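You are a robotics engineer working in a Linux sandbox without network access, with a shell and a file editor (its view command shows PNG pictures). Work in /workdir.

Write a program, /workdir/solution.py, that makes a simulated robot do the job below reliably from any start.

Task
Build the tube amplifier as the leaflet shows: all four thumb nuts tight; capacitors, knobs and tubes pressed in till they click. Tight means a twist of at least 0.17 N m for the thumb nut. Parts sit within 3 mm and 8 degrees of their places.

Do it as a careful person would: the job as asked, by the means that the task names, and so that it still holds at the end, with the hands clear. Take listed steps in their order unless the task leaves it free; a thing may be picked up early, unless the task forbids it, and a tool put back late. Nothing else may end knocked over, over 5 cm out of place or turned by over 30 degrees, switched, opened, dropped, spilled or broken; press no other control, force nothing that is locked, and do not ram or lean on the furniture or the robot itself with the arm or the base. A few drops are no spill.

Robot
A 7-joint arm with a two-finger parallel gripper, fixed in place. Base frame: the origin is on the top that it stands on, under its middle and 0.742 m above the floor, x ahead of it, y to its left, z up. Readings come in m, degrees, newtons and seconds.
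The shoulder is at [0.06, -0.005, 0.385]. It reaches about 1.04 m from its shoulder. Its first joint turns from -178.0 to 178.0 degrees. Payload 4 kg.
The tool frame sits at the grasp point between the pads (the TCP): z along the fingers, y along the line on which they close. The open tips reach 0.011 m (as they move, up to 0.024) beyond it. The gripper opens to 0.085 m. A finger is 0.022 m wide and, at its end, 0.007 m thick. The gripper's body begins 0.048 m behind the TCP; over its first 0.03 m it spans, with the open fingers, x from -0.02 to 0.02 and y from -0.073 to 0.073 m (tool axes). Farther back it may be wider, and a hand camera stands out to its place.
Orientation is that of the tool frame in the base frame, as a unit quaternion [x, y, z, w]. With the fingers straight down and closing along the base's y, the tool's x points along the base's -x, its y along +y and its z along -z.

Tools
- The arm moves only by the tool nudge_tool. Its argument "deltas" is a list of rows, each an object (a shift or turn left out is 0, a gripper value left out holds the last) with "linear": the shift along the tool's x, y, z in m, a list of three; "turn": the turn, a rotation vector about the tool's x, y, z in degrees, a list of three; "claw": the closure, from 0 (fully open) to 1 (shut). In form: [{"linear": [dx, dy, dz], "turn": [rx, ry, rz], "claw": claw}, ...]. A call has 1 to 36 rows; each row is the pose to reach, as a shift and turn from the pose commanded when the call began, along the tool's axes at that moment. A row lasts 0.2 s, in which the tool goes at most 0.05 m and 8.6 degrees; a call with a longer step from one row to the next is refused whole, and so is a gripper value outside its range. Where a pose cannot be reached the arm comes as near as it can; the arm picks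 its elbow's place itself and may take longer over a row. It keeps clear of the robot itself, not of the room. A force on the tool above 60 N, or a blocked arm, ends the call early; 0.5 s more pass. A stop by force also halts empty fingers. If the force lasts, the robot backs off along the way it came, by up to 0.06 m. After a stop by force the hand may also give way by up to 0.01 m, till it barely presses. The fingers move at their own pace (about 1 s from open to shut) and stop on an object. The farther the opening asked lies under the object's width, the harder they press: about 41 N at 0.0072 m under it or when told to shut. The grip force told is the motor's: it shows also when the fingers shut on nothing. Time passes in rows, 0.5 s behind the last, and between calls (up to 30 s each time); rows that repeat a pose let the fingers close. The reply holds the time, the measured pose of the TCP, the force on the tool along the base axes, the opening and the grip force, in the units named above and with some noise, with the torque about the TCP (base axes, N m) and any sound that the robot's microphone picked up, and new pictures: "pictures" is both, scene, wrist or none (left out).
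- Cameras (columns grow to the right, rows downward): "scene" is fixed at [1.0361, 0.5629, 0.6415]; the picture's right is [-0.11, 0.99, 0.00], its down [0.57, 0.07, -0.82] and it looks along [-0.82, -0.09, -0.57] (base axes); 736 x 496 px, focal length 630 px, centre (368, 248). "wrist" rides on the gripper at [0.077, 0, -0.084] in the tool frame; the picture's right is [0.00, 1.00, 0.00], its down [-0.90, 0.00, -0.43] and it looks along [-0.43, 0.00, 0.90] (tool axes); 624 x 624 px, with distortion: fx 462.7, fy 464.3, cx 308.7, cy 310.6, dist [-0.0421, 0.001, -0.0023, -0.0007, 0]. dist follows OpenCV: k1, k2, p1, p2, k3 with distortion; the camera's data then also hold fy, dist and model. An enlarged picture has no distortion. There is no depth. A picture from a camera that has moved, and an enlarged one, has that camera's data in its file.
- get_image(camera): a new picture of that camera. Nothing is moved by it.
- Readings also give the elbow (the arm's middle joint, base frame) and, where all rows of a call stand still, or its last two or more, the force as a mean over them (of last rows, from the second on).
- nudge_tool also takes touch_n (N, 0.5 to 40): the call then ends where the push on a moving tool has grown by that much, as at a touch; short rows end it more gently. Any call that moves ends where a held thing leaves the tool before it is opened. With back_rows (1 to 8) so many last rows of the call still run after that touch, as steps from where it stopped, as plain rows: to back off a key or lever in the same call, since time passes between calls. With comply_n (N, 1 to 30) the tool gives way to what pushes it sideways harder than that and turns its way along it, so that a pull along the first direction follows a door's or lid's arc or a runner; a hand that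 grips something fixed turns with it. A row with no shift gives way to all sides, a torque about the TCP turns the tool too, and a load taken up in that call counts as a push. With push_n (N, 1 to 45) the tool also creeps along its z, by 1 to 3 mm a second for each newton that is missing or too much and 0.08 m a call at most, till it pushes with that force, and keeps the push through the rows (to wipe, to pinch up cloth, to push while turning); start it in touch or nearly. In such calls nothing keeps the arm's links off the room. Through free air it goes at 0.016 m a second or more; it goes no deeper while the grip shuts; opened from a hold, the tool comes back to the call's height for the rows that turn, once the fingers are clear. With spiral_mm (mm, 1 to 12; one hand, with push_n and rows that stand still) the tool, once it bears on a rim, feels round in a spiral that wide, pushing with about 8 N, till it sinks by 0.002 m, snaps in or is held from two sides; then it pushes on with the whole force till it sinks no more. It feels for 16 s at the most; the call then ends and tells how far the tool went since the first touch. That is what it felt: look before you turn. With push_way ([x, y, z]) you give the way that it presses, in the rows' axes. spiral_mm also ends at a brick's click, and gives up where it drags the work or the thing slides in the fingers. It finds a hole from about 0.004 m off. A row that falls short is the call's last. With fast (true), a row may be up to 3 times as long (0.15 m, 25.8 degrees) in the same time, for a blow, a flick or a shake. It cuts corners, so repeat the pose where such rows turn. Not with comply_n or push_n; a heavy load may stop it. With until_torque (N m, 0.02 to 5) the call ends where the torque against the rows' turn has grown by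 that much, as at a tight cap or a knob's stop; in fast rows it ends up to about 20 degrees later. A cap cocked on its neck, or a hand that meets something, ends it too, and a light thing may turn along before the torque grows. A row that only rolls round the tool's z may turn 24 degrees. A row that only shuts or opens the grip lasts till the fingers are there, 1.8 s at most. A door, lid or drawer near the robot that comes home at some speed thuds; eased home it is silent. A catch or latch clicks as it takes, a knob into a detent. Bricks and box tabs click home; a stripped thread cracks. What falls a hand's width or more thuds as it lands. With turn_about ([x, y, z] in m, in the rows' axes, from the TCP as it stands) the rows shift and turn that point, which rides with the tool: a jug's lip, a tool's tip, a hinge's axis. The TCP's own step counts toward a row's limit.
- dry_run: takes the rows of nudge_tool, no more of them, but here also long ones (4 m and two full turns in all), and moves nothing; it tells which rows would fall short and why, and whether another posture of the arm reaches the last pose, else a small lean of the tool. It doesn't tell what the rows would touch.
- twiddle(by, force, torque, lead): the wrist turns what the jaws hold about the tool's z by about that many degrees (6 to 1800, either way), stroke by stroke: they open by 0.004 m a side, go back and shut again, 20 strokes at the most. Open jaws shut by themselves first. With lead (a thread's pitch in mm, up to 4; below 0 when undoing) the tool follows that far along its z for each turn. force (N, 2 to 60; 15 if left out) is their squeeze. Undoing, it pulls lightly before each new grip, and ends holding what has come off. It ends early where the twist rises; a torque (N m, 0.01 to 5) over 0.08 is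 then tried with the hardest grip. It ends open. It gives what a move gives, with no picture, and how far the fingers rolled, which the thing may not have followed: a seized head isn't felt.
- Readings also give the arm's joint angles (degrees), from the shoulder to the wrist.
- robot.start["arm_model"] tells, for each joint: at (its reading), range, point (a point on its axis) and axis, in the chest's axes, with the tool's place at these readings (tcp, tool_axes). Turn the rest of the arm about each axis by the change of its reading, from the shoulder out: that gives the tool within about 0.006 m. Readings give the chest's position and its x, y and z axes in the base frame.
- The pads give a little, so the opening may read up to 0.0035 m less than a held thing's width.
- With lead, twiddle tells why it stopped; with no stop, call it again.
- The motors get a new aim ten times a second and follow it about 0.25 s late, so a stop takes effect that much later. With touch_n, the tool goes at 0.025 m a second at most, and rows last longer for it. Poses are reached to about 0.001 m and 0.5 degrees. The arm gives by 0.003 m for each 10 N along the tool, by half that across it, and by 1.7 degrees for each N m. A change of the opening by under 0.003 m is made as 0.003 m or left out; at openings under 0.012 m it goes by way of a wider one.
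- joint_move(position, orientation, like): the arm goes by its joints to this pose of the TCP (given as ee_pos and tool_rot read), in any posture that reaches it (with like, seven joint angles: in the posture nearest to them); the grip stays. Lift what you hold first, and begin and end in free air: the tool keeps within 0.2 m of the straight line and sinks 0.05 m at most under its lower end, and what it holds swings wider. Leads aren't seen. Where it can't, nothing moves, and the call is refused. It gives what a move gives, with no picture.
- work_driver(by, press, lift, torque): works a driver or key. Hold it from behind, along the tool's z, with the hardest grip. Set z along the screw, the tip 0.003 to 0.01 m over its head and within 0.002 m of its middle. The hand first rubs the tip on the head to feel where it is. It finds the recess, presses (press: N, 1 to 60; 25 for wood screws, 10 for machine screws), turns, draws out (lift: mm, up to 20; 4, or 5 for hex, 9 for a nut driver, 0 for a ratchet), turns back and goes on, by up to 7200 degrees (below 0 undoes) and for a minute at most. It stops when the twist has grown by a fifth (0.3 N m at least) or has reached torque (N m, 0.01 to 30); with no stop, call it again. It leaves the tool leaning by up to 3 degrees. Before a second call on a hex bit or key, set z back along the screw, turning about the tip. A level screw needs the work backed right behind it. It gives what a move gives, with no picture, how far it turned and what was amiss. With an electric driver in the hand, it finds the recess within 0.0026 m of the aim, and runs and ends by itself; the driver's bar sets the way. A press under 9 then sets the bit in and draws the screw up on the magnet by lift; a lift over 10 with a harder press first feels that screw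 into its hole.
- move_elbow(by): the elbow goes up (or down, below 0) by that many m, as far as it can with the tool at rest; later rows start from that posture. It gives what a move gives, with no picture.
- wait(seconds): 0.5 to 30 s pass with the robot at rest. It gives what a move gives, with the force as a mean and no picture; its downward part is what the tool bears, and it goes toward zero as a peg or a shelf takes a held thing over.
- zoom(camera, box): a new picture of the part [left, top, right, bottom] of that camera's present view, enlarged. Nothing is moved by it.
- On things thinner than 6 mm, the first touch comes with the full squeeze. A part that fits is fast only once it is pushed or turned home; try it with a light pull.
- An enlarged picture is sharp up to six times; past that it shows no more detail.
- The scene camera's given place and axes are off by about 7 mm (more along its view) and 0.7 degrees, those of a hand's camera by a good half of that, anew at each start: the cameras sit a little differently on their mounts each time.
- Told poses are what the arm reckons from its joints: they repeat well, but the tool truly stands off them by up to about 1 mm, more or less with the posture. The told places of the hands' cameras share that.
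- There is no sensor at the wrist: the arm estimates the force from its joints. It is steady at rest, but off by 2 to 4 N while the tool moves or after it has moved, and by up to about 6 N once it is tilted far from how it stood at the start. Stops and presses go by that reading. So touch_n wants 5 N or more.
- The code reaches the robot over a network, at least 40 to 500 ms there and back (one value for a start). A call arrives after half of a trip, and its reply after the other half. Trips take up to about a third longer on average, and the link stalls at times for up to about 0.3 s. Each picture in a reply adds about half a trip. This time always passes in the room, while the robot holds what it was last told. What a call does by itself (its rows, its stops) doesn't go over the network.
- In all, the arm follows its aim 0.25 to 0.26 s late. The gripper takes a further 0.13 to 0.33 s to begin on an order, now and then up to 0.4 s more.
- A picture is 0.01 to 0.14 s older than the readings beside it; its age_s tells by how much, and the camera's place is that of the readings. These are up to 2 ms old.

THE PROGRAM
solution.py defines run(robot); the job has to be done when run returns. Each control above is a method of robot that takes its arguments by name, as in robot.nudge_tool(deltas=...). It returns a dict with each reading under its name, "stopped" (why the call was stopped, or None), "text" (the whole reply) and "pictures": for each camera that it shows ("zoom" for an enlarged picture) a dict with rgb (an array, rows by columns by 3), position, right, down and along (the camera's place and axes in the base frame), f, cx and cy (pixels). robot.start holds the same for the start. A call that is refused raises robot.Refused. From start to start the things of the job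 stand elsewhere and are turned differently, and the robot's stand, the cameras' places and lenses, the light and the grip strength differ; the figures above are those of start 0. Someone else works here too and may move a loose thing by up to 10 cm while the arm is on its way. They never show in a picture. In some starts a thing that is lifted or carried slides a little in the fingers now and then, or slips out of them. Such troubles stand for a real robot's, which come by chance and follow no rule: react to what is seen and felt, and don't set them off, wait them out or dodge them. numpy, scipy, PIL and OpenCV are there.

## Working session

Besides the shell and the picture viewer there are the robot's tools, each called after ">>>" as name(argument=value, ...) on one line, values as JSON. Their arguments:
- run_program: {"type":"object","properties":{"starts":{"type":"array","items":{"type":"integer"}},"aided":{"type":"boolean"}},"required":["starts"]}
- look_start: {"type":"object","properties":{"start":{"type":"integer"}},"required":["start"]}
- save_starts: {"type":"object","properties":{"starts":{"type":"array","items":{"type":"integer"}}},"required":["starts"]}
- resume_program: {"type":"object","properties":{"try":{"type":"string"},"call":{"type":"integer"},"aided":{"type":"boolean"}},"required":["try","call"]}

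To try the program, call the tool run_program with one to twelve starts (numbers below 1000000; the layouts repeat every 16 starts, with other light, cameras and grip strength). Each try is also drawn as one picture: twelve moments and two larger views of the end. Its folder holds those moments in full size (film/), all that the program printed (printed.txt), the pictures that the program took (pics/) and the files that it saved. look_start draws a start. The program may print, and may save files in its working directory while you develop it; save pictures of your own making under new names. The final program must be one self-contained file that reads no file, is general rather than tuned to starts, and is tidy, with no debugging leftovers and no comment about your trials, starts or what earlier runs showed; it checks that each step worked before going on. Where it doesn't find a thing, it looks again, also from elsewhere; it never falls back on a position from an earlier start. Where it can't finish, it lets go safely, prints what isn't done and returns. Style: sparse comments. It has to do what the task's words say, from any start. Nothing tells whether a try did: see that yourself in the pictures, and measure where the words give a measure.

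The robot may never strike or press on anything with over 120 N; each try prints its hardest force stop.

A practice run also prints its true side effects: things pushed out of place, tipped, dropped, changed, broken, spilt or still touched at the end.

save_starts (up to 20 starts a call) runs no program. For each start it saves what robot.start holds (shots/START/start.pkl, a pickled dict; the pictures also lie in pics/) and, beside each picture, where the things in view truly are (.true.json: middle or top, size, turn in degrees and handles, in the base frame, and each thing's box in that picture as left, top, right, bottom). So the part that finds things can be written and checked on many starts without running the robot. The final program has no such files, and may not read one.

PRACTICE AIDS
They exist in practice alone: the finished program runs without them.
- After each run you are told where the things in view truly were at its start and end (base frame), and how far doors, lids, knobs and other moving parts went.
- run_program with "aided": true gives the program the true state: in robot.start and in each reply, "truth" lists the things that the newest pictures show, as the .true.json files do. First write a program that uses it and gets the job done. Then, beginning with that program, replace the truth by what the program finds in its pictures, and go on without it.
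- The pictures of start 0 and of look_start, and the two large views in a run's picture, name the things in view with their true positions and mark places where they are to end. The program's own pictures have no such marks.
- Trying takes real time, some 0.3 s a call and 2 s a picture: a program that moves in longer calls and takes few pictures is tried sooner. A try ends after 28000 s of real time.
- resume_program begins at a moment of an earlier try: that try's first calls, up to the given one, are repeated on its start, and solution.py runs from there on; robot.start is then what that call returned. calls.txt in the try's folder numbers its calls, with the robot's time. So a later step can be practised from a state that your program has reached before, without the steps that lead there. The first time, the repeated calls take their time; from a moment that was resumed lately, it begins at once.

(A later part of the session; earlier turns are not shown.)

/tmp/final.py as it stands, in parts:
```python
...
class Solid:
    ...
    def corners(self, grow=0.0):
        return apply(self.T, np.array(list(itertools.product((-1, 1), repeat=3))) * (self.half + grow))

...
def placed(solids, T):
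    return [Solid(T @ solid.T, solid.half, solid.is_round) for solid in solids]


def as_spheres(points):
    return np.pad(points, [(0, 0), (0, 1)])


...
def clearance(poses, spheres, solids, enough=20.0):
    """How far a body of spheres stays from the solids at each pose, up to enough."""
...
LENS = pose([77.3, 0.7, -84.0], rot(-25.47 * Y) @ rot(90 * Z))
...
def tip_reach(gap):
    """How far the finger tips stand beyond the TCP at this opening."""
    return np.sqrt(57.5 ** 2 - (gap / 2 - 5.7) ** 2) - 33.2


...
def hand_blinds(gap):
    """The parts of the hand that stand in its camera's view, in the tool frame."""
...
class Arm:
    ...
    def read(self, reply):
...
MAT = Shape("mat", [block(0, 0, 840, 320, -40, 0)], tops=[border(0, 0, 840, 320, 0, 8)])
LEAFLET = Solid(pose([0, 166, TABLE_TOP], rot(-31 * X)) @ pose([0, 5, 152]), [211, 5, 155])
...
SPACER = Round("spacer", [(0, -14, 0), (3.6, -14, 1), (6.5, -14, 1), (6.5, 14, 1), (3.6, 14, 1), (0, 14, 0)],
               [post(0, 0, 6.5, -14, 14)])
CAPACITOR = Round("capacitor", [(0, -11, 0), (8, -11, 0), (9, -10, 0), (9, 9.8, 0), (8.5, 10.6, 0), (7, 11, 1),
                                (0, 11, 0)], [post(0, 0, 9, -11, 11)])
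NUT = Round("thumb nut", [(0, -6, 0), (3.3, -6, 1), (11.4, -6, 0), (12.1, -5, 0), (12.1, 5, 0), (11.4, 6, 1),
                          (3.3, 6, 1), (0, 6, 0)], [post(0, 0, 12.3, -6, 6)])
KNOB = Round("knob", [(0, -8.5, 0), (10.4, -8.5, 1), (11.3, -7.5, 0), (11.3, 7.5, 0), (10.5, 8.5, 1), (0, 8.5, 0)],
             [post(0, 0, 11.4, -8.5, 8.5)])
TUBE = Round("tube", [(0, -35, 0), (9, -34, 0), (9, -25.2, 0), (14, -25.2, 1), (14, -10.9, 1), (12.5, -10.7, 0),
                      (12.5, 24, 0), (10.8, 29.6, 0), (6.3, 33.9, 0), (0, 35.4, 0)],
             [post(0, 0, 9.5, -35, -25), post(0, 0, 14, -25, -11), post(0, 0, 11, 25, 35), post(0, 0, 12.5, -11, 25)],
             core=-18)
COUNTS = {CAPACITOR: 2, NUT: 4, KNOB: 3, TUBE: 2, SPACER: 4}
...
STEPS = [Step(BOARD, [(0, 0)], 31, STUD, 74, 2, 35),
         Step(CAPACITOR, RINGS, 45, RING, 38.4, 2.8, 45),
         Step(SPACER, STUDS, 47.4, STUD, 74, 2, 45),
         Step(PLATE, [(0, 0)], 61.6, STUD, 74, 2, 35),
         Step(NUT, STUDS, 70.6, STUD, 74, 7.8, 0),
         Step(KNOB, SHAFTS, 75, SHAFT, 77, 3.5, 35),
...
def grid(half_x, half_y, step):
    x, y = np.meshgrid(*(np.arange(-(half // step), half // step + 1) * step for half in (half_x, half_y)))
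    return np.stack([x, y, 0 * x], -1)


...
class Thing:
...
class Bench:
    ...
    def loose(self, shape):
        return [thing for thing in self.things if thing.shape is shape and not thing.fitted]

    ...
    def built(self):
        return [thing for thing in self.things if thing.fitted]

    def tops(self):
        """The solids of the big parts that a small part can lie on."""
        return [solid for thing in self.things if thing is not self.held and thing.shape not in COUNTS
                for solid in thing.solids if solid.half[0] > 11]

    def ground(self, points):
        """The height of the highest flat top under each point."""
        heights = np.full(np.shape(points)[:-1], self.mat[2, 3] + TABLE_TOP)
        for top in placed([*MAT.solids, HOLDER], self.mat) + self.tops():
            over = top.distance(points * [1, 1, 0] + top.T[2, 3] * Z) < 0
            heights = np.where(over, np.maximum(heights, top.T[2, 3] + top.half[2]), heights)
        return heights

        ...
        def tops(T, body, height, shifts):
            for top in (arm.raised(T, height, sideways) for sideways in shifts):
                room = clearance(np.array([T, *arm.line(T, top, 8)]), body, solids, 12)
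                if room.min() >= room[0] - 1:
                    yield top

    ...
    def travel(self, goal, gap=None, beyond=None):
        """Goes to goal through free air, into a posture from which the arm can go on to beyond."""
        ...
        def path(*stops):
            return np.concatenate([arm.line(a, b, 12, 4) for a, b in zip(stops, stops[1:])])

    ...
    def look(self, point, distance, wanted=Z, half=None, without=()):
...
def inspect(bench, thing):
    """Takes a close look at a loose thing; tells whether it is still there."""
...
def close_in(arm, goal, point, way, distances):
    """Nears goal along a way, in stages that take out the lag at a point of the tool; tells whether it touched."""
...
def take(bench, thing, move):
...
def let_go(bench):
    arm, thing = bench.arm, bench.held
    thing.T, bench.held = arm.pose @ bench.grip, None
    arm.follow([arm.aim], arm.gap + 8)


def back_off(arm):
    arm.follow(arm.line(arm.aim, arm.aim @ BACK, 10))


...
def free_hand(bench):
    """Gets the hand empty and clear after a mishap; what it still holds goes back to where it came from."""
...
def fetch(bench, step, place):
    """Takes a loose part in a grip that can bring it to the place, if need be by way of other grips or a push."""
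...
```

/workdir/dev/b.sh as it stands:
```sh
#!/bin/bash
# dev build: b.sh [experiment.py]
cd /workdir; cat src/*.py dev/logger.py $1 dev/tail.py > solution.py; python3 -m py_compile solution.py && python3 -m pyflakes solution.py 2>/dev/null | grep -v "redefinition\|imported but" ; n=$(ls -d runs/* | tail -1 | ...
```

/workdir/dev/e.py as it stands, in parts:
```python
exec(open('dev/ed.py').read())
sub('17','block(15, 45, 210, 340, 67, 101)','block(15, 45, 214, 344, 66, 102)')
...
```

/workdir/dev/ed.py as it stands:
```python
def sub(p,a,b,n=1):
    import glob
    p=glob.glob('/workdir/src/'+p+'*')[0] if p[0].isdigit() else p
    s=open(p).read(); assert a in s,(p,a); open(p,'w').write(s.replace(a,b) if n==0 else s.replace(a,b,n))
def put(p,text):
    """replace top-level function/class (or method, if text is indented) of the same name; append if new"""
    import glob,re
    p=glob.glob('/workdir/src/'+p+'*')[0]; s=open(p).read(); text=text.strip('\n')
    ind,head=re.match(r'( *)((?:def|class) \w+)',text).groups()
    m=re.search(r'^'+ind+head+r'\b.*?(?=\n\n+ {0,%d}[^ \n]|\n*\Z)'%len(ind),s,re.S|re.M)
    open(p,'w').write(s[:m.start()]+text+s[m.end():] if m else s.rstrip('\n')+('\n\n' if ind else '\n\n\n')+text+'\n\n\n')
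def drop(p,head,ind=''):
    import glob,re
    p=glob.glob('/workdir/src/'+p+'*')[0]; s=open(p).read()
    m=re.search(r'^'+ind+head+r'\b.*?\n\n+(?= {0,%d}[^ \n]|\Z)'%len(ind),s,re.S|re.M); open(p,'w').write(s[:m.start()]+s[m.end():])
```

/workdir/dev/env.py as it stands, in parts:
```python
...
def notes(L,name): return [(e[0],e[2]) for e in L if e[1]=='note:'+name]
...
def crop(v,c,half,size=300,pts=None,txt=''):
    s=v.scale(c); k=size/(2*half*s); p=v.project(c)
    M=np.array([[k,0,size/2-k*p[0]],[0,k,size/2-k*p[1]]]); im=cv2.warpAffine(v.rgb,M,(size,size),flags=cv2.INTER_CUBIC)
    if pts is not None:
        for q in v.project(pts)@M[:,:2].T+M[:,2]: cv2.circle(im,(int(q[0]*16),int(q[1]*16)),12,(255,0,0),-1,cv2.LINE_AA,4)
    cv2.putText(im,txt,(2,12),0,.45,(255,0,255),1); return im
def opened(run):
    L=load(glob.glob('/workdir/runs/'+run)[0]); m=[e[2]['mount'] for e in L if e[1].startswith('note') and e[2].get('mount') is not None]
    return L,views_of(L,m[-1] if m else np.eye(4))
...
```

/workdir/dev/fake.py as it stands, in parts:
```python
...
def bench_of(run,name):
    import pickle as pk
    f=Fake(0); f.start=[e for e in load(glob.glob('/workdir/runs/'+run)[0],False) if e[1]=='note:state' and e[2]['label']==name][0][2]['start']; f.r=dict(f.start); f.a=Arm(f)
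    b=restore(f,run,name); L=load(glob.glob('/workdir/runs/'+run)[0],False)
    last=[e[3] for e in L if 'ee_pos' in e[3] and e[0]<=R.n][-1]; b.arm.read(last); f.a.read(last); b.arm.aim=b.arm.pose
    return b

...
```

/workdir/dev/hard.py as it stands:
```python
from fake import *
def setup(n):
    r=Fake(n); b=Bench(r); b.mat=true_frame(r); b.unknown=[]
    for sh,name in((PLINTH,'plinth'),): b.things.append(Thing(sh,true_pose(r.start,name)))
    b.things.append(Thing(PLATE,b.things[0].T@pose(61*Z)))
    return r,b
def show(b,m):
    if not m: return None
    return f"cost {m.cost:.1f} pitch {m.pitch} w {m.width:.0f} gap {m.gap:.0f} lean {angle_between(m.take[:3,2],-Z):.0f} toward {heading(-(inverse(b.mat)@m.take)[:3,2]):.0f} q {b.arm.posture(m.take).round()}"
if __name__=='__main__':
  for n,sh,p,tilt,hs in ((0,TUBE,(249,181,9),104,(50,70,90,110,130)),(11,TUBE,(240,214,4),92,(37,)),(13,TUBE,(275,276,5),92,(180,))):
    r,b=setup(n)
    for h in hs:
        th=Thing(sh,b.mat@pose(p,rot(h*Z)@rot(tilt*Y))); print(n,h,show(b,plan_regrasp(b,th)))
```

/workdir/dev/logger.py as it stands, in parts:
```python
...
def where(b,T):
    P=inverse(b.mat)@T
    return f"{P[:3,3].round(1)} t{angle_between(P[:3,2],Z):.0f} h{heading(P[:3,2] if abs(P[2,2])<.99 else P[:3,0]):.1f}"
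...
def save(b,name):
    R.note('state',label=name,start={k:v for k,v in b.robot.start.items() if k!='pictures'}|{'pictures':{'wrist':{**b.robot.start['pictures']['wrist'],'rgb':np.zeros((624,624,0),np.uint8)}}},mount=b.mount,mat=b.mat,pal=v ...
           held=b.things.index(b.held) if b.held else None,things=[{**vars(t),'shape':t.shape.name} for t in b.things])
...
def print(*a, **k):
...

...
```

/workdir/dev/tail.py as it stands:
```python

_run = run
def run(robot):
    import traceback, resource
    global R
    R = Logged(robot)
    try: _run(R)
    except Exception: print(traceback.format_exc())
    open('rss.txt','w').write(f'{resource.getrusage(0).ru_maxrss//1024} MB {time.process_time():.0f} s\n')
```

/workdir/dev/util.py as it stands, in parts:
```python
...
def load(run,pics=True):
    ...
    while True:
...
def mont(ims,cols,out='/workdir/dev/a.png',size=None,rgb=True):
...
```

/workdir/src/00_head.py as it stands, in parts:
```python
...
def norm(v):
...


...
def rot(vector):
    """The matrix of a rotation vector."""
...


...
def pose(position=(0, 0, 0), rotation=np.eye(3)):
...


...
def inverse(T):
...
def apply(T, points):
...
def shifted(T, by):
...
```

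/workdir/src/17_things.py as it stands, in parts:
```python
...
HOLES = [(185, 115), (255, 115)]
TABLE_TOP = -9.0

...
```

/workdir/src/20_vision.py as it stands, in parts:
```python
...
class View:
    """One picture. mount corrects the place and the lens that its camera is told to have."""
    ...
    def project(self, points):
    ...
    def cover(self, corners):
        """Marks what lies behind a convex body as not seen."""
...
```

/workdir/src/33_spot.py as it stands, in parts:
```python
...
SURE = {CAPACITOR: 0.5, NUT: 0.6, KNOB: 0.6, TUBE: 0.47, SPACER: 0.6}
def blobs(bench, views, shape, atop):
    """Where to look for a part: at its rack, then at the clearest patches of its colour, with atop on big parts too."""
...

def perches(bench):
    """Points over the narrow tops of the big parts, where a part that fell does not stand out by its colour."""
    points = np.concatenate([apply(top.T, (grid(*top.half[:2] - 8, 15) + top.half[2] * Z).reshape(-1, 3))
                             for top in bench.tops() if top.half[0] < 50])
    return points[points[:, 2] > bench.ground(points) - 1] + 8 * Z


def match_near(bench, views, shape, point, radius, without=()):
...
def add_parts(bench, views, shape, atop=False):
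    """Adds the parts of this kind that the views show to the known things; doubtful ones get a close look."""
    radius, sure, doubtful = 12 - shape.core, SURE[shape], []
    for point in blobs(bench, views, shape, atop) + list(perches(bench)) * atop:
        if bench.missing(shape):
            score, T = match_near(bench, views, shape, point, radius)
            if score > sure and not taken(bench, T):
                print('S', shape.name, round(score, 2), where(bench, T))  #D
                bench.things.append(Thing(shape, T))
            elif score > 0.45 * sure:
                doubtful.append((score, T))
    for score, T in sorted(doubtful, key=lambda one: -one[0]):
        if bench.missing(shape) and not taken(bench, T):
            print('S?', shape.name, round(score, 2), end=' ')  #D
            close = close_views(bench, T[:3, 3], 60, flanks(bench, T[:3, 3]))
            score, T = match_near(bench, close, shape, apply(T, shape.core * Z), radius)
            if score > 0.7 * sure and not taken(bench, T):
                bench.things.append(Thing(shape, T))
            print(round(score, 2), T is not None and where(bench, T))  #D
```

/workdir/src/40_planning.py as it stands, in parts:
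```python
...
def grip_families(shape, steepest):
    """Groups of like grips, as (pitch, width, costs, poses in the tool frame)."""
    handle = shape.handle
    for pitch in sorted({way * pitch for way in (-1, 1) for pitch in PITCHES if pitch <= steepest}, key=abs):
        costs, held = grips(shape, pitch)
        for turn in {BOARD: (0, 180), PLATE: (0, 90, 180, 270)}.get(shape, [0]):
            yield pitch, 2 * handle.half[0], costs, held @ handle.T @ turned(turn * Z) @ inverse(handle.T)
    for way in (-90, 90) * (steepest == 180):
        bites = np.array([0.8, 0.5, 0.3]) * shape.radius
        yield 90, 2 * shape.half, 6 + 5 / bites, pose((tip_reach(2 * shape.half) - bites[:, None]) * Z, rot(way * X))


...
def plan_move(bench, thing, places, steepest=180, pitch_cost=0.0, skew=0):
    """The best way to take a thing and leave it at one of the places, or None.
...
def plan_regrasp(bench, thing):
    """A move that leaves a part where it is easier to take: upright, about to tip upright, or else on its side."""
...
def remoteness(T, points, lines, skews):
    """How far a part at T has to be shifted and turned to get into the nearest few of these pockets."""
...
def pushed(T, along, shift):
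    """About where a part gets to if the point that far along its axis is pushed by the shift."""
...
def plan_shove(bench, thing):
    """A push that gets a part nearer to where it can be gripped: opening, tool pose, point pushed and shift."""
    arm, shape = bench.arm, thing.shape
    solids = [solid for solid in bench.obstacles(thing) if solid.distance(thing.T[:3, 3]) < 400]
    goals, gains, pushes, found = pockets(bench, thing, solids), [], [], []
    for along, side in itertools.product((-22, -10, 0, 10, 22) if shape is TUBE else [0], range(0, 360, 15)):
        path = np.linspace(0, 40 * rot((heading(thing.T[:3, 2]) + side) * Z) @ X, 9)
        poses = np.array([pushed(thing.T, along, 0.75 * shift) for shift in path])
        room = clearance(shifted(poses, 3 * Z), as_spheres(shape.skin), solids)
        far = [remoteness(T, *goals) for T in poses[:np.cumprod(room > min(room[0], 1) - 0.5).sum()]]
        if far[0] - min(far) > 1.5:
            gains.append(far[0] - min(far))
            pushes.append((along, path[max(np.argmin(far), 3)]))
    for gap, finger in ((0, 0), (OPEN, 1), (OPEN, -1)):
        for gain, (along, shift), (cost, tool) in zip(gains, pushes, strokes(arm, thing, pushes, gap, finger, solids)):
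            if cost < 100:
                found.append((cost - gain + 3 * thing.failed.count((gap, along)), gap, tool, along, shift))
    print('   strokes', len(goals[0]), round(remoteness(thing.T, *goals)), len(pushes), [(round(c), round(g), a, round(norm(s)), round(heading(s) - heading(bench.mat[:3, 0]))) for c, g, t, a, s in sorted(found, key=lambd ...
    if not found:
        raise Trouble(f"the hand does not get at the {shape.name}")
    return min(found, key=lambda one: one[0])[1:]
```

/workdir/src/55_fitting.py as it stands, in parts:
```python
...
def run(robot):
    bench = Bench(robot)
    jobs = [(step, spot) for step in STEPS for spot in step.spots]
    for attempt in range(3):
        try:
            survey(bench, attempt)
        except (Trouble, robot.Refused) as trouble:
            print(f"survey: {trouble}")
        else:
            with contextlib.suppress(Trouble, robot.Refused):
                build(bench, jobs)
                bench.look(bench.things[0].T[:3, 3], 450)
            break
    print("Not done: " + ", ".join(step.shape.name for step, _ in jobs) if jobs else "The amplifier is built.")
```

```bash
cd /workdir; export OMP_NUM_THREADS=1; cat > /tmp/fix.py <<'EOF'
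exec(open('dev/ed.py').read())
sub('40', '''        poses = np.array([pushed(thing.T, along, 0.75 * shift) for shift in path])
        room = clearance(shifted(poses, 3 * Z), as_spheres(shape.skin), solids)
        far = [remoteness(T, *goals) for T in poses[:np.cumprod(room > min(room[0], 1) - 0.5).sum()]]
''', '''        poses = np.array([[pushed(thing.T, lever, 0.75 * shift) for lever in (along, along / 8)] for shift in path])
        room = clearance(shifted(poses[:, 0], 3 * Z), as_spheres(shape.skin), solids)
        free = np.cumprod(room > min(room[0], 1) - 0.5).sum()
        far = [np.mean([remoteness(T, *goals) for T in outcomes]) for outcomes in poses[:free]]
''')
sub('55', "bench.look(bench.things[0].T[:3, 3], 450)", "bench.look(bench.things[0].T[:3, 3], 450, without=bench.built())")
EOF
python3 /tmp/fix.py; cat > dev/e11.py <<'EOF'
def build(bench,jobs):
    tubes=sorted(bench.loose(TUBE),key=lambda t:norm(t.T[:3,3]-bench.arm.shoulder))
    print('TUBES',[where(bench,t.T) for t in tubes]); tubes[0].fitted=True
    bench.arm.read(bench.robot.wait(seconds=0.5)); save(bench,'1')
    for k in range(3):
        try:
            fetch(bench,STEPS[-1],bench.things[0].T@pose([-55,16,92])); print('GOT IT'); return
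        except Trouble as t:
            print('TROUBLE',t); free_hand(bench)
EOF
dev/b.sh dev/e11.py
```

```text
(no output)
```

>>> run_program(starts=[420013,1005,1021,1037,1053,1069])

```text
start 420013: the program ran to its end; ended at 460 s after 146 calls; force stops 0; side effects: va tube1 is still touched; picture: runs/044_start420013/film.png
truly, at the start (base frame, m): amplifier plinth middle [0.412, 0.417, 0.039], turned 13.0 degrees; circuit board middle [0.143, 0.427, 0.025], turned 13.0 degrees; cover plate middle [0.672, 0.493, 0.021], turned 13.0 degrees; brass spacer middle [0.101, 0.278, 0.016], turned 13.0 degrees; brass spacer middle [0.149, 0.29, 0.016], turned 13.0 degrees; brass spacer middle [0.338, 0.21, 0.007], turned 68.0 degrees; brass spacer middle [0.464, 0.175, 0.007], turned -60.0 degrees; capacitor middle [0.478, 0.557, 0.011], turned 41.0 degrees; capacitor middle [0.254, 0.538, 0.011], turned -69.0 degrees; thumb nut middle [0.631, 0.299, -0.001], turned -152.0 degrees; thumb nut middle [0.639, 0.357, 0.008], turned 147.0 degrees; thumb nut middle [0.731, 0.192, -0.001], turned 6.0 degrees; thumb nut middle [0.715, 0.326, 0.005], turned -59.0 degrees; amplifier tube middle [0.423, 0.533, 0.016], turned 151.0 degrees; amplifier tube middle [0.616, 0.758, 0.007], turned 101.0 degrees; control knob middle [0.552, 0.224, 0.002], turned -130.0 degrees
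truly, at the end (base frame, m): amplifier plinth middle [0.412, 0.417, 0.039], turned 13.0 degrees; circuit board middle [0.143, 0.427, 0.025], turned 13.0 degrees; cover plate middle [0.672, 0.493, 0.021], turned 13.0 degrees; brass spacer middle [0.101, 0.278, 0.016], turned 13.0 degrees; brass spacer middle [0.149, 0.29, 0.016], turned 13.0 degrees; brass spacer middle [0.338, 0.21, 0.007], turned 68.0 degrees; brass spacer middle [0.464, 0.175, 0.007], turned -60.0 degrees; capacitor middle [0.478, 0.557, 0.011], turned 41.0 degrees; capacitor middle [0.254, 0.538, 0.011], turned -69.0 degrees; thumb nut middle [0.631, 0.299, -0.001], turned -152.0 degrees; thumb nut middle [0.639, 0.357, 0.008], turned 147.0 degrees; thumb nut middle [0.731, 0.192, -0.001], turned 6.0 degrees; thumb nut middle [0.715, 0.326, 0.005], turned -59.0 degrees; amplifier tube middle [0.423, 0.533, 0.016], turned 151.0 degrees; amplifier tube middle [0.397, 0.399, 0.326], turned 77.0 degrees; control knob middle [0.552, 0.224, 0.002], turned -130.0 degrees

start 1005: the program ran to its end; ended at 272 s after 99 calls; force stops 0; side effects: va tube1 is still touched; picture: runs/044_start1005/film.png
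truly, at the start (base frame, m): amplifier plinth middle [0.412, 0.417, 0.039], turned 13.0 degrees; circuit board middle [0.143, 0.427, 0.025], turned 13.0 degrees; cover plate middle [0.672, 0.493, 0.021], turned 13.0 degrees; brass spacer middle [0.101, 0.278, 0.016], turned 13.0 degrees; brass spacer middle [0.149, 0.29, 0.016], turned 13.0 degrees; brass spacer middle [0.338, 0.21, 0.007], turned 68.0 degrees; brass spacer middle [0.464, 0.175, 0.007], turned -60.0 degrees; capacitor middle [0.478, 0.557, 0.011], turned 41.0 degrees; capacitor middle [0.254, 0.538, 0.011], turned -69.0 degrees; thumb nut middle [0.631, 0.299, -0.001], turned -152.0 degrees; thumb nut middle [0.639, 0.357, 0.008], turned 147.0 degrees; thumb nut middle [0.731, 0.192, -0.001], turned 6.0 degrees; thumb nut middle [0.715, 0.326, 0.005], turned -59.0 degrees; amplifier tube middle [0.423, 0.533, 0.016], turned 151.0 degrees; amplifier tube middle [0.616, 0.758, 0.007], turned 101.0 degrees; control knob middle [0.552, 0.224, 0.002], turned -130.0 degrees
truly, at the end (base frame, m): amplifier plinth middle [0.412, 0.417, 0.039], turned 13.0 degrees; circuit board middle [0.143, 0.427, 0.025], turned 13.0 degrees; cover plate middle [0.672, 0.493, 0.021], turned 13.0 degrees; brass spacer middle [0.101, 0.278, 0.016], turned 13.0 degrees; brass spacer middle [0.149, 0.29, 0.016], turned 13.0 degrees; brass spacer middle [0.464, 0.175, 0.007], turned -60.0 degrees; capacitor middle [0.478, 0.557, 0.011], turned 41.0 degrees; capacitor middle [0.254, 0.538, 0.011], turned -69.0 degrees; thumb nut middle [0.631, 0.299, -0.001], turned -152.0 degrees; thumb nut middle [0.639, 0.357, 0.008], turned 147.0 degrees; thumb nut middle [0.731, 0.192, -0.001], turned 6.0 degrees; thumb nut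 middle [0.715, 0.326, 0.005], turned -59.0 degrees; amplifier tube middle [0.423, 0.533, 0.016], turned 151.0 degrees; amplifier tube middle [0.386, 0.387, 0.328], turned 7.0 degrees; control knob middle [0.552, 0.224, 0.002], turned -130.0 degrees; control knob middle [0.495, 0.252, 0.002], turned 46.0 degrees

start 1021: the program ran to its end; ended at 370 s after 109 calls; force stops 0; side effects: va tube1 is still touched; picture: runs/044_start1021/film.png
truly, at the start (base frame, m): amplifier plinth middle [0.412, 0.417, 0.039], turned 13.0 degrees; circuit board middle [0.143, 0.427, 0.025], turned 13.0 degrees; cover plate middle [0.672, 0.493, 0.021], turned 13.0 degrees; brass spacer middle [0.149, 0.29, 0.016], turned 13.0 degrees; brass spacer middle [0.338, 0.21, 0.007], turned 68.0 degrees; brass spacer middle [0.464, 0.175, 0.007], turned -60.0 degrees; capacitor middle [0.479, 0.557, 0.011], turned 41.0 degrees; capacitor middle [0.254, 0.538, 0.011], turned -69.0 degrees; thumb nut middle [0.631, 0.298, -0.001], turned -152.0 degrees; thumb nut middle [0.639, 0.357, 0.008], turned 147.0 degrees; thumb nut middle [0.732, 0.192, -0.001], turned 6.0 degrees; thumb nut middle [0.715, 0.326, 0.005], turned -59.0 degrees; amplifier tube middle [0.423, 0.533, 0.016], turned 151.0 degrees; amplifier tube middle [0.616, 0.758, 0.007], turned 101.0 degrees; control knob middle [0.552, 0.224, 0.002], turned -130.0 degrees; control knob middle [0.359, 0.288, 0.011], turned 96.0 degrees
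truly, at the end (base frame, m): amplifier plinth middle [0.412, 0.417, 0.039], turned 13.0 degrees; circuit board middle [0.143, 0.427, 0.025], turned 13.0 degrees; cover plate middle [0.672, 0.493, 0.021], turned 13.0 degrees; brass spacer middle [0.101, 0.278, 0.016], turned 13.0 degrees; brass spacer middle [0.149, 0.29, 0.016], turned 13.0 degrees; brass spacer middle [0.338, 0.21, 0.007], turned 68.0 degrees; brass spacer middle [0.464, 0.175, 0.007], turned -60.0 degrees; capacitor middle [0.479, 0.557, 0.011], turned 41.0 degrees; capacitor middle [0.254, 0.538, 0.011], turned -69.0 degrees; thumb nut middle [0.631, 0.298, -0.001], turned -152.0 degrees; thumb nut middle [0.639, 0.357, 0.008], turned 147.0 degrees; thumb nut middle [0.732, 0.192, -0.001], turned 6.0 degrees; thumb nut middle [0.715, 0.326, 0.005], turned -59.0 degrees; amplifier tube middle [0.423, 0.533, 0.016], turned 151.0 degrees; amplifier tube middle [0.399, 0.383, 0.329], turned 2.0 degrees; control knob middle [0.552, 0.224, 0.002], turned -130.0 degrees

start 1037: the program ran to its end; ended at 315 s after 100 calls; force stops 0; side effects: va tube1 is still touched; picture: runs/044_start1037/film.png
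truly, at the start (base frame, m): amplifier plinth middle [0.412, 0.417, 0.039], turned 13.0 degrees; circuit board middle [0.143, 0.427, 0.025], turned 13.0 degrees; cover plate middle [0.672, 0.493, 0.021], turned 13.0 degrees; brass spacer middle [0.101, 0.278, 0.016], turned 13.0 degrees; brass spacer middle [0.149, 0.29, 0.016], turned 13.0 degrees; brass spacer middle [0.338, 0.21, 0.007], turned 68.0 degrees; brass spacer middle [0.464, 0.175, 0.007], turned -60.0 degrees; capacitor middle [0.478, 0.557, 0.011], turned 41.0 degrees; capacitor middle [0.254, 0.538, 0.011], turned -69.0 degrees; thumb nut middle [0.631, 0.299, -0.001], turned -152.0 degrees; thumb nut middle [0.639, 0.357, 0.008], turned 147.0 degrees; thumb nut middle [0.731, 0.192, -0.001], turned 6.0 degrees; thumb nut middle [0.715, 0.326, 0.005], turned -59.0 degrees; amplifier tube middle [0.423, 0.533, 0.016], turned 151.0 degrees; amplifier tube middle [0.616, 0.758, 0.007], turned 101.0 degrees; control knob middle [0.552, 0.224, 0.002], turned -130.0 degrees
truly, at the end (base frame, m): amplifier plinth middle [0.412, 0.417, 0.039], turned 13.0 degrees; circuit board middle [0.143, 0.427, 0.025], turned 13.0 degrees; cover plate middle [0.672, 0.493, 0.021], turned 13.0 degrees; brass spacer middle [0.101, 0.278, 0.016], turned 13.0 degrees; brass spacer middle [0.149, 0.29, 0.016], turned 13.0 degrees; brass spacer middle [0.338, 0.21, 0.007], turned 68.0 degrees; brass spacer middle [0.464, 0.175, 0.007], turned -60.0 degrees; capacitor middle [0.478, 0.557, 0.011], turned 41.0 degrees; capacitor middle [0.254, 0.538, 0.011], turned -69.0 degrees; thumb nut middle [0.631, 0.299, -0.001], turned -152.0 degrees; thumb nut middle [0.639, 0.357, 0.008], turned 147.0 degrees; thumb nut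 middle [0.731, 0.192, -0.001], turned 6.0 degrees; thumb nut middle [0.715, 0.326, 0.005], turned -59.0 degrees; amplifier tube middle [0.423, 0.533, 0.016], turned 151.0 degrees; amplifier tube middle [0.382, 0.384, 0.328], turned -29.0 degrees; control knob middle [0.552, 0.224, 0.002], turned -130.0 degrees

start 1053: the program ran to its end; ended at 258 s after 95 calls; force stops 0; side effects: va tube1 is still touched; picture: runs/044_start1053/film.png
truly, at the start (base frame, m): amplifier plinth middle [0.412, 0.417, 0.039], turned 13.0 degrees; circuit board middle [0.143, 0.427, 0.025], turned 13.0 degrees; cover plate middle [0.672, 0.493, 0.021], turned 13.0 degrees; brass spacer middle [0.101, 0.278, 0.016], turned 13.0 degrees; brass spacer middle [0.149, 0.29, 0.016], turned 13.0 degrees; brass spacer middle [0.338, 0.21, 0.007], turned 68.0 degrees; brass spacer middle [0.464, 0.175, 0.007], turned -60.0 degrees; capacitor middle [0.478, 0.557, 0.011], turned 41.0 degrees; capacitor middle [0.254, 0.538, 0.011], turned -69.0 degrees; thumb nut middle [0.631, 0.299, -0.001], turned -152.0 degrees; thumb nut middle [0.639, 0.357, 0.008], turned 147.0 degrees; thumb nut middle [0.731, 0.192, -0.001], turned 6.0 degrees; thumb nut middle [0.715, 0.326, 0.005], turned -59.0 degrees; amplifier tube middle [0.423, 0.533, 0.016], turned 151.0 degrees; amplifier tube middle [0.616, 0.758, 0.007], turned 101.0 degrees; control knob middle [0.552, 0.224, 0.002], turned -130.0 degrees
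truly, at the end (base frame, m): amplifier plinth middle [0.412, 0.417, 0.039], turned 13.0 degrees; circuit board middle [0.143, 0.427, 0.025], turned 13.0 degrees; cover plate middle [0.672, 0.493, 0.021], turned 13.0 degrees; brass spacer middle [0.101, 0.278, 0.016], turned 13.0 degrees; brass spacer middle [0.149, 0.29, 0.016], turned 13.0 degrees; brass spacer middle [0.338, 0.21, 0.007], turned 68.0 degrees; brass spacer middle [0.464, 0.175, 0.007], turned -60.0 degrees; capacitor middle [0.478, 0.557, 0.011], turned 41.0 degrees; capacitor middle [0.254, 0.538, 0.011], turned -69.0 degrees; thumb nut middle [0.631, 0.299, -0.001], turned -152.0 degrees; thumb nut middle [0.639, 0.357, 0.008], turned 147.0 degrees; thumb nut middle [0.731, 0.192, -0.001], turned 6.0 degrees; thumb nut middle [0.715, 0.326, 0.005], turned -59.0 degrees; amplifier tube middle [0.423, 0.533, 0.016], turned 151.0 degrees; amplifier tube middle [0.387, 0.385, 0.33], turned -23.0 degrees; control knob middle [0.552, 0.224, 0.002], turned -130.0 degrees

start 1069: the program ran to its end; ended at 334 s after 102 calls; force stops 0; side effects: va tube1 is still touched; picture: runs/044_start1069/film.png
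truly, at the start (base frame, m): amplifier plinth middle [0.412, 0.417, 0.039], turned 13.0 degrees; circuit board middle [0.143, 0.427, 0.025], turned 13.0 degrees; cover plate middle [0.672, 0.493, 0.021], turned 13.0 degrees; brass spacer middle [0.101, 0.278, 0.016], turned 13.0 degrees; brass spacer middle [0.149, 0.29, 0.016], turned 13.0 degrees; brass spacer middle [0.338, 0.21, 0.007], turned 68.0 degrees; brass spacer middle [0.464, 0.175, 0.007], turned -60.0 degrees; capacitor middle [0.478, 0.557, 0.011], turned 41.0 degrees; capacitor middle [0.254, 0.538, 0.011], turned -69.0 degrees; thumb nut middle [0.631, 0.299, -0.001], turned -152.0 degrees; thumb nut middle [0.639, 0.357, 0.008], turned 147.0 degrees; thumb nut middle [0.731, 0.192, -0.001], turned 6.0 degrees; thumb nut middle [0.715, 0.326, 0.005], turned -59.0 degrees; amplifier tube middle [0.423, 0.533, 0.016], turned 151.0 degrees; amplifier tube middle [0.616, 0.758, 0.007], turned 101.0 degrees; control knob middle [0.552, 0.224, 0.002], turned -130.0 degrees
truly, at the end (base frame, m): amplifier plinth middle [0.412, 0.417, 0.039], turned 13.0 degrees; circuit board middle [0.143, 0.427, 0.025], turned 13.0 degrees; cover plate middle [0.672, 0.493, 0.021], turned 13.0 degrees; brass spacer middle [0.101, 0.278, 0.016], turned 13.0 degrees; brass spacer middle [0.149, 0.29, 0.016], turned 13.0 degrees; brass spacer middle [0.338, 0.21, 0.007], turned 68.0 degrees; brass spacer middle [0.464, 0.175, 0.007], turned -60.0 degrees; capacitor middle [0.478, 0.557, 0.011], turned 41.0 degrees; capacitor middle [0.254, 0.538, 0.011], turned -69.0 degrees; thumb nut middle [0.631, 0.299, -0.001], turned -152.0 degrees; thumb nut middle [0.639, 0.357, 0.008], turned 147.0 degrees; thumb nut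 middle [0.731, 0.192, -0.001], turned 6.0 degrees; thumb nut middle [0.715, 0.326, 0.005], turned -59.0 degrees; amplifier tube middle [0.423, 0.533, 0.016], turned 151.0 degrees; amplifier tube middle [0.387, 0.388, 0.328], turned -42.0 degrees; control knob middle [0.552, 0.224, 0.002], turned -130.0 degrees
```

```bash
cd /workdir; for r in runs/044_*; do echo $r $(cat $r/rss.txt); sed -n '/STATE 1 /,$p' $r/out.txt | grep -oP "(?<=inspect tube ).* h[-0-9]*|(?<=strokes )\d+ \d+ \d+ \[\([^)]*\)|PUSH tube \d+ (True|False [^N]{20})|TROUBLE.*|GOT IT|put" | sed 's/\.[0-9]* / /2g; s/ t9[0-9]//' | tr '\n' '|'; echo; done
```

```text
runs/044_start1005 228 MB 143 s
0.25 [269 281 10.5] t77 h-169|0.49 [275 276 2.6] h179|30 149 47 [(11, 85, -22, 40, -76)|0.53 [275 253 3.] h-170|36 126 45 [(8, 0, 10, 40, -66)|0.47 [287 236 4.7] h-171|34 121 41 [(2, 85, 0, 40, -81)|0.48 [295 195 3.6] h-163|GOT IT|
runs/044_start1021 237 MB 248 s
0.39 [275 276 4.3] h178|33 144 49 [(11, 85, -22, 40, -76)|0.49 [275 259 4.2] h-169|35 130 47 [(7, 0, 10, 40, -64)|0.5 [282 247 3.9] h-170|32 130 44 [(7, 85, -10, 40, -80)|0.46 [284 211 3.8] h171|38 114 44 [(-2, 0, -22, 40, 52)|0.52 [288 231 2.9] h-154|38 106 34 [(0, 85, 10, 40, -79)|0.5 [305 202 4.4] h-127|GOT IT|
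runs/044_start1037 217 MB 183 s
0.5 [276 276 2.4] h179|32 145 49 [(11, 85, -22, 40, -76)|0.39 [276 256 4.4] h-169|34 130 45 [(7, 0, 10, 40, -64)|0.51 [277 256 3.4] h-169|34 130 45 [(10, 0, 10, 40, -64)|0.51 [287 241 3.3] h-170|36 118 42 [(4, 85, 0, 40, -95)|0.46 [290 200 2.7] h-165|GOT IT|
runs/044_start1053 210 MB 142 s
0.26 [273 275 6.8] h178|0.51 [275 276 3.4] h179|30 149 47 [(11, 85, -22, 40, -76)|0.5 [274 256 3.7] h-173|34 131 46 [(8, 0, 10, 40, -68)|0.5 [283 241 3.9] h-173|35 122 41 [(3, 85, 0, 40, -84)|0.48 [288 201 3.3] h-170|GOT IT|
runs/044_start1069 237 MB 180 s
0.38 [275 276 2.4] h179|29 151 47 [(13, 85, -22, 40, -75)|0.48 [273 258 4.2] h-172|32 137 46 [(8, 0, 10, 40, -67)|0.5 [279 247 3.2] h-173|32 131 44 [(10, 0, 0, 40, -68)|0.51 [289 230 3.4] h-174|31 126 36 [(2, 85, 10, 40, -84)|0.54 [301 198 3.7] h-136|GOT IT|
runs/044_start420013 225 MB 211 s
0.49 [275 276 2.6] h178|30 149 48 [(12, 85, -22, 40, -76)|0.48 [274 265 3.7] h-174|33 138 46 [(14, 85, -22, 40, -84)|0.44 [275 246 4.3] h-170|35 125 46 [(5, 0, 10, 40, -65)|0.51 [278 242 3.6] h-170|37 119 46 [(6, 0, 22, 40, -81)|0.49 [290 215 4.] h-138|put|0.48 [179 -262 3.9] h-172|TROUBLE the tube is not where it was|0.06 [202 -258 25.7] t0 h-13|0.46 [95 -275 3.8] h-171|GOT IT|
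```

```bash
cd /workdir; export OMP_NUM_THREADS=1; python3 - <<'EOF'
import sys; sys.path.insert(0,'dev')
from env import *
ims=[]
for f in sorted(glob.glob('runs/043_start250008/pics/*zoom.png'))[-90:-55]:
    d=json.load(open(f[:-3]+'json')); d['rgb']=cv2.imread(f)[...,::-1]; v=View(d,np.eye(4)); c=np.array([386,468,16.]); p=v.project(c)
    if (p>30).all() and (p<590).all(): ims.append(crop(v,c,35,200,txt=f[-12:-9]))
mont(ims[:10],5)
EOF
```

```text
(no output)
```

View /workdir/dev/a.png

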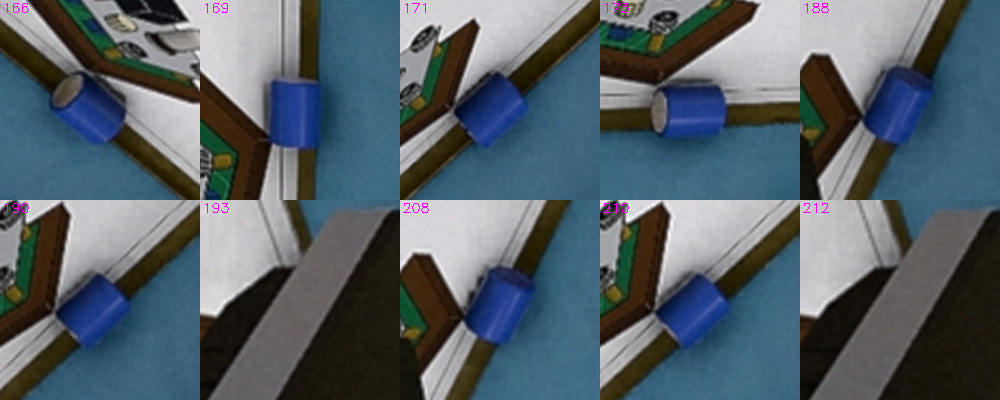

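```bash
cd /workdir; export OMP_NUM_THREADS=1; cat > /tmp/fix.py <<'EOF'
exec(open('dev/ed.py').read())
put('33', '''def perches(bench):
    """Points where a part does not stand out by its colour: on the big parts' narrow tops and at the leaflet's foot."""
    points = np.concatenate([apply(top.T, (grid(*top.half[:2] - 8, 15) + top.half[2] * Z).reshape(-1, 3))
                             for top in bench.tops() if top.half[0] < 50])
    groove = apply(bench.mat, grid(LEAFLET.half[0], 0, 17)[0] + MAT.handle.half[1] * Y)
    return np.r_[points[points[:, 2] > bench.ground(points) - 1], groove] + 8 * Z''')
EOF
python3 /tmp/fix.py; cat > dev/g1.py <<'EOF'
from hard import *
import env,time
for run in ('041_start349','041_start309','041_start217'):
    b=bench_of(run,'17'); L,V=opened(run); n=notes(L,'state')[0][0]; views=[v for k,v in V.items() if k<n][-9:]
    for sh in COUNTS:
        t0=time.time(); r=[match_near(b,views,sh,p,12-sh.core) for p in perches(b)[-25:]]; s=np.array([x[0] for x in r])
        print(run[-3:],sh.name,np.sort(s)[-3:].round(2),(s>.45*SURE[sh]).sum(),f'{time.time()-t0:.0f}s',end=' | ')
    print()
EOF
cat > dev/g2.py <<'EOF'
from hard import *
import env,time
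for sh,lab,p,axes in ((CAPACITOR,'16',(164,8),[(90,0),(90,180),(60,90),(75,30)]),(SPACER,'14',(165,4.5),[(90,0)]),(NUT,'9',(162,8),[(31,-90),(59,-90),(90,0)]),(KNOB,'5',(162,11),[(90,0),(121,90),(59,-90)]),(TUBE,'2',(162,12.5),[(92,0),(92,180)])):
  for run in ('041_start349','041_start309'):
    b=bench_of(run,lab); b.things=[t for t in b.things if t.fitted or t.shape not in COUNTS]; out=[]
    for x in (-160,-60,60,160):
        for t,h in axes:
            th=Thing(sh,b.mat@pose([x,*p],rot(h*Z)@rot(t*Y))); m=plan_regrasp(b,th); out.append(f'{m.cost:.0f}' if m else '-')
    print(sh.name,' '.join(out)); sys.stdout.flush()
EOF
(python3 dev/g1.py > /tmp/g1.txt 2>&1 &) ; timeout 550 python3 dev/g2.py; cat /tmp/g1.txt
```

```text
capacitor 9 9 4 8 9 9 4 8 9 9 4 8 9 9 4 4
capacitor 9 9 4 8 9 9 4 8 9 9 4 4 9 9 4 4
spacer - - - -
spacer - - - -
thumb nut 3 5 8 3 5 8 3 5 8 3 6 -
thumb nut 3 5 8 3 5 8 3 5 8 3 6 -
knob 8 4 4 8 4 3 8 3 3 8 5 3
knob 8 4 3 8 4 3 8 3 3 8 5 3
tube 8 8 8 8 8 8 8 8
tube 8 8 8 8 8 8 9 8
```

```bash
cd /workdir; while pgrep -f dev/g1.py >/dev/null; do sleep 5; done; cat /tmp/g1.txt
```

```text
349 capacitor [0.17 0.5 0.52] 2 13s | 349 thumb nut [0.44 0.48 0.57] 11 13s | 349 knob [0.37 0.39 0.4] 13 12s | 349 tube [0.31 0.31 0.31] 16 36s | 349 spacer [0.11 0.12 0.14] 0 11s | 
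309 capacitor [0.11 0.11 0.19] 0 14s | 309 thumb nut [0.21 0.24 0.27] 1 15s | 309 knob [0.33 0.35 0.38] 12 13s | 309 tube [0.28 0.28 0.29] 12 41s | 309 spacer [0.09 0.1 0.1] 0 12s | 
217 capacitor [0.11 0.13 0.17] 0 13s | 217 thumb nut [0.25 0.26 0.26] 0 15s | 217 knob [0.34 0.4 0.41] 11 13s | 217 tube [0.31 0.32 0.33] 11 52s | 217 spacer [0.12 0.2 0.21] 0 11s | 
```

```bash
cd /workdir; export OMP_NUM_THREADS=1; cat > /tmp/fix.py <<'EOF'
exec(open('dev/ed.py').read())
put('33', '''def perches(bench):
    """Points over the narrow tops of the big parts, where a part that fell does not stand out by its colour."""
    points = np.concatenate([apply(top.T, (grid(*top.half[:2] - 8, 15) + top.half[2] * Z).reshape(-1, 3))
                             for top in bench.tops() if top.half[0] < 50])
    return points[points[:, 2] > bench.ground(points) - 1] + 8 * Z''')
sub('33', '''    for point in blobs(bench, views, shape, atop) + list(perches(bench)) * atop:
''', '''    spots = [(point, 0.45) for point in blobs(bench, views, shape, atop)]
    if atop:
        spots += [(point, 0.45) for point in perches(bench)] + [(point, 0.8) for point in apply(bench.mat, GROOVE)]
    for point, least in spots:
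''')
sub('33', 'elif score > 0.45 * sure:', 'elif score > least * sure:')
sub('17', 'TABLE_TOP = -9.0', "GROOVE = [(x, 160, 8) for x in range(-204, 205, 17)]  # between the mat and the leaflet's foot\nTABLE_TOP = -9.0")
EOF
python3 /tmp/fix.py; cat > dev/e12.py <<'EOF'
_build=build
def build(bench,jobs):
    del jobs[3:]; _build(bench,jobs)
EOF
dev/b.sh dev/e12.py
```

```text
(no output)
```

>>> run_program(starts=[250008])

```text
start 250008: the program ran to its end; ended at 361 s after 201 calls; force stops 0; side effects: none; picture: runs/045_start250008/film.png
truly, at the start (base frame, m): amplifier plinth middle [0.452, 0.296, 0.045], turned 2.0 degrees; circuit board middle [0.19, 0.357, 0.031], turned 2.0 degrees; cover plate middle [0.721, 0.32, 0.027], turned 2.0 degrees; brass spacer middle [0.12, 0.219, 0.022], turned 2.0 degrees; brass spacer middle [0.169, 0.221, 0.022], turned 2.0 degrees; brass spacer middle [0.286, 0.133, 0.013], turned 38.0 degrees; brass spacer middle [0.415, 0.084, 0.013], turned -24.0 degrees; capacitor middle [0.313, 0.402, 0.017], turned -129.0 degrees; capacitor middle [0.478, 0.427, 0.019], turned 2.0 degrees; thumb nut middle [0.613, 0.166, 0.014], turned 86.0 degrees; thumb nut middle [0.681, 0.136, 0.005], turned -155.0 degrees; thumb nut middle [0.664, 0.069, 0.005], turned -126.0 degrees; thumb nut middle [0.792, 0.182, 0.014], turned -71.0 degrees; amplifier tube middle [0.534, 0.434, 0.022], turned -75.0 degrees; amplifier tube middle [0.786, 0.566, 0.013], turned 39.0 degrees; control knob middle [0.434, 0.17, 0.017], turned 107.0 degrees
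truly, at the end (base frame, m): amplifier plinth middle [0.452, 0.296, 0.045], turned 2.0 degrees; circuit board middle [0.453, 0.296, 0.062], turned 2.0 degrees; cover plate middle [0.721, 0.32, 0.027], turned 2.0 degrees; brass spacer middle [0.12, 0.22, 0.022], turned 2.0 degrees; brass spacer middle [0.17, 0.221, 0.022], turned 2.0 degrees; brass spacer middle [0.286, 0.133, 0.013], turned 38.0 degrees; brass spacer middle [0.415, 0.084, 0.013], turned -24.0 degrees; capacitor middle [0.431, 0.338, 0.053], turned -132.0 degrees; capacitor middle [0.472, 0.34, 0.053], turned 79.0 degrees; thumb nut middle [0.613, 0.166, 0.014], turned 86.0 degrees; thumb nut middle [0.681, 0.136, 0.005], turned -155.0 degrees; thumb nut middle [0.664, 0.069, 0.005], turned -126.0 degrees; thumb nut middle [0.792, 0.182, 0.014], turned -71.0 degrees; amplifier tube middle [0.534, 0.434, 0.022], turned -75.0 degrees; amplifier tube middle [0.786, 0.566, 0.013], turned 39.0 degrees; control knob middle [0.434, 0.17, 0.017], turned 107.0 degrees
```

```bash
cd /workdir; sed -n '/STATE 15 /,$p' runs/045_start250008/out.txt | grep -v "^ lag.*>\|^ >\|^ grip" | cut -c1-150
```

```text
(no output)
```

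```bash
cd /workdir; sed -n '/STATE 1 /,$p' runs/045_start250008/out.txt | grep -v "^ lag.*>\|^ >\|^ grip" | cut -c1-150
```

```text
STATE 1 call 140
inspect capacitor 0.73 [-136. 101.3 9.1] t89 h140.0 up 1.04 
 take -60 5.8 0.92 [0.17 0.07]  lag [-0.5 -0.3 0.3] gap 17.7 38.1 [-0.8 0.5 1.8]
 lag [0.7 -0.7 -0.1]  put [-0.18 -0.18 0.26] [280. -240. 2.] t0 h-85.7
 JOINTS 2 [13. 51. -0. 85. 1. 24. 17.] inspect capacitor 0.57 [280. -240.2 1.8] t0 h-2.0 up 1.83 
 take 0 1.4 1.0 [-0.45 -0.21]  lag [-0. 0.2 0.4] gap 18.0 37.9 [2.4 -1.4 0.4]
 mark 0.99 [0.65 -0.33] 0.0 0.5
 seat 0.99 [0.5 0.2 0.1] 0.1 home 
The amplifier is built.
```

```bash
cd /workdir; export OMP_NUM_THREADS=1; cat > dev/g3.py <<'EOF'
from hard import *
import env,time
b=bench_of('045_start250008','1'); b.things.remove(b.loose(CAPACITOR)[0])
def vw(f):
    d=json.load(open(f[:-3]+'json')); d['rgb']=cv2.imread(f)[...,::-1]; v=View(d,b.mount); v.tool=v.told@inverse(LENS); v.blinds=placed(hand_blinds(85),v.tool)
    for s in v.blinds: v.cover(s.corners(1))
    return v
F=sorted(glob.glob('runs/043_start250008/pics/*zoom.png'))
for fs in ([f for f in F if f[-12:-9] in ('166','169')],F[-11:-2]):
    add_parts(b,[vw(f) for f in fs],CAPACITOR,True)
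    for t in b.loose(CAPACITOR): print(show(b,plan_regrasp(b,t))); b.things.remove(t)
EOF
python3 dev/g3.py; (timeout 560 python3 dev/kin.py 0 4 > /tmp/k1.txt &) ; timeout 520 python3 dev/kin.py 10 14 | cut -c1-330 | sed 's/aside \[[^]]*\]//'; cat /tmp/k1.txt | sed 's/aside \[[^]]*\]//' | cut -c1-330
```

```text
S capacitor 0.5 [-60.2 164.7 7.5] t90 h-179.8
None
S capacitor 0.5 [-60.2 164.5 7.3] t85 h-2.6
None
10 (10, 10) left 0 puts 5 push 0 jm 4  0.44 54s 
11 (11, 11) left 0 puts 7 push 2 jm 5  0.5 179s HARD itor c10 p55 s0
12 (12, 12) left 0 puts 5 push 0 jm 2  0.5 49s HARD itor c9 p35 s0
13 (13, 13) left 0 puts 3 push 5 jm 3  0.5 223s HARD tube c12 p135 s0
0 (0, 0) left 0 puts 6 push 1 jm 5  0.5 128s HARD itor c9 p30 s0
1 (1, 1) left 0 puts 3 push 1 jm 1  0.5 58s HARD itor c10 p30 s0
2 (2, 2) left 0 puts 4 push 0 jm 1  0.5 53s 
3 (3, 3) left 0 puts 4 push 0 jm 2  0.48 44s HARD itor c9 p35 s0 | HARD acer c12 p35 s0
```

```bash
cd /workdir; export OMP_NUM_THREADS=1; cat > /tmp/fix.py <<'EOF'
exec(open('dev/ed.py').read())
sub('40', '''        bites = np.array([0.8, 0.5, 0.3]) * shape.radius
        yield 90, 2 * shape.half, 6 + 5 / bites, pose((tip_reach(2 * shape.half) - bites[:, None]) * Z, rot(way * X))
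''', '''        bites = np.array([0.8, 0.5, 0.3] + [0.05, -0.25] * (shape is not TUBE))
        depths = tip_reach(2 * shape.half) - bites[:, None] * shape.radius
        yield 90, 2 * shape.half, 6.5 + 3 * (1 - bites) ** 2, pose(depths * Z, rot(way * X))
''')
EOF
python3 /tmp/fix.py; python3 dev/g3.py; cat > dev/e12.py <<'EOF'
# lay parts into the groove, forget them, fetch them again
def build(bench,jobs):
    rng=np.random.default_rng(int(bench.robot.start['pictures']['wrist']['rgb'].sum())); arm=bench.arm
    for step in [STEPS[k] for k in (1,6,rng.choice([2,4,5]))]:
        sh=step.shape; print('##',sh.name); place=bench.things[0].T@pose([*step.spots[0],step.home+40])
        try:
            th=min(bench.loose(sh),key=lambda t:norm(t.T[:3,3]-bench.mat[:3,3])); inspect(bench,th)
            for t in bench.loose(sh): t.fitted=t is not th
            m=plan_move(bench,th,np.array([bench.mat@pose([x,163,sh.radius+6],rot(h*Z)@rot(90*Y)) for x in rng.uniform(-190,150,5) for h in (0,180)]))
            take(bench,th,m); bench.travel(shifted(m.leave,40*Z),beyond=m.leave); close_in(arm,m.leave,bench.grip[:3,3],-Z,(20,4,0)); let_go(bench); back_off(arm)
            th.T=shifted(th.T,-70*bench.mat[:3,0]-30*bench.mat[:3,1]); th.failed=[]; print('LAID')
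        except Exception as t:
            print('SKIP',t); free_hand(bench); continue
        arm.read(bench.robot.wait(seconds=0.5)); save(bench,sh.name)
        for k in range(4):
            try:
                fetch(bench,step,place); print('GOT IT'); free_hand(bench); break
            except Trouble as t:
                print('TROUBLE',t); free_hand(bench)
EOF
dev/b.sh dev/e12.py
```

```text
S capacitor 0.5 [-60.2 164.7 7.5] t90 h-179.8
cost 9.7 pitch 90 w 22 gap 32 lean 20 toward -90 q [35. 59. -19. 98. 6. 11. 44.]
S capacitor 0.5 [-60.2 164.5 7.3] t85 h-2.6
cost 12.4 pitch 90 w 22 gap 32 lean 21 toward -105 q [38. 57. -18. 103. 54. 6. -8.]
```

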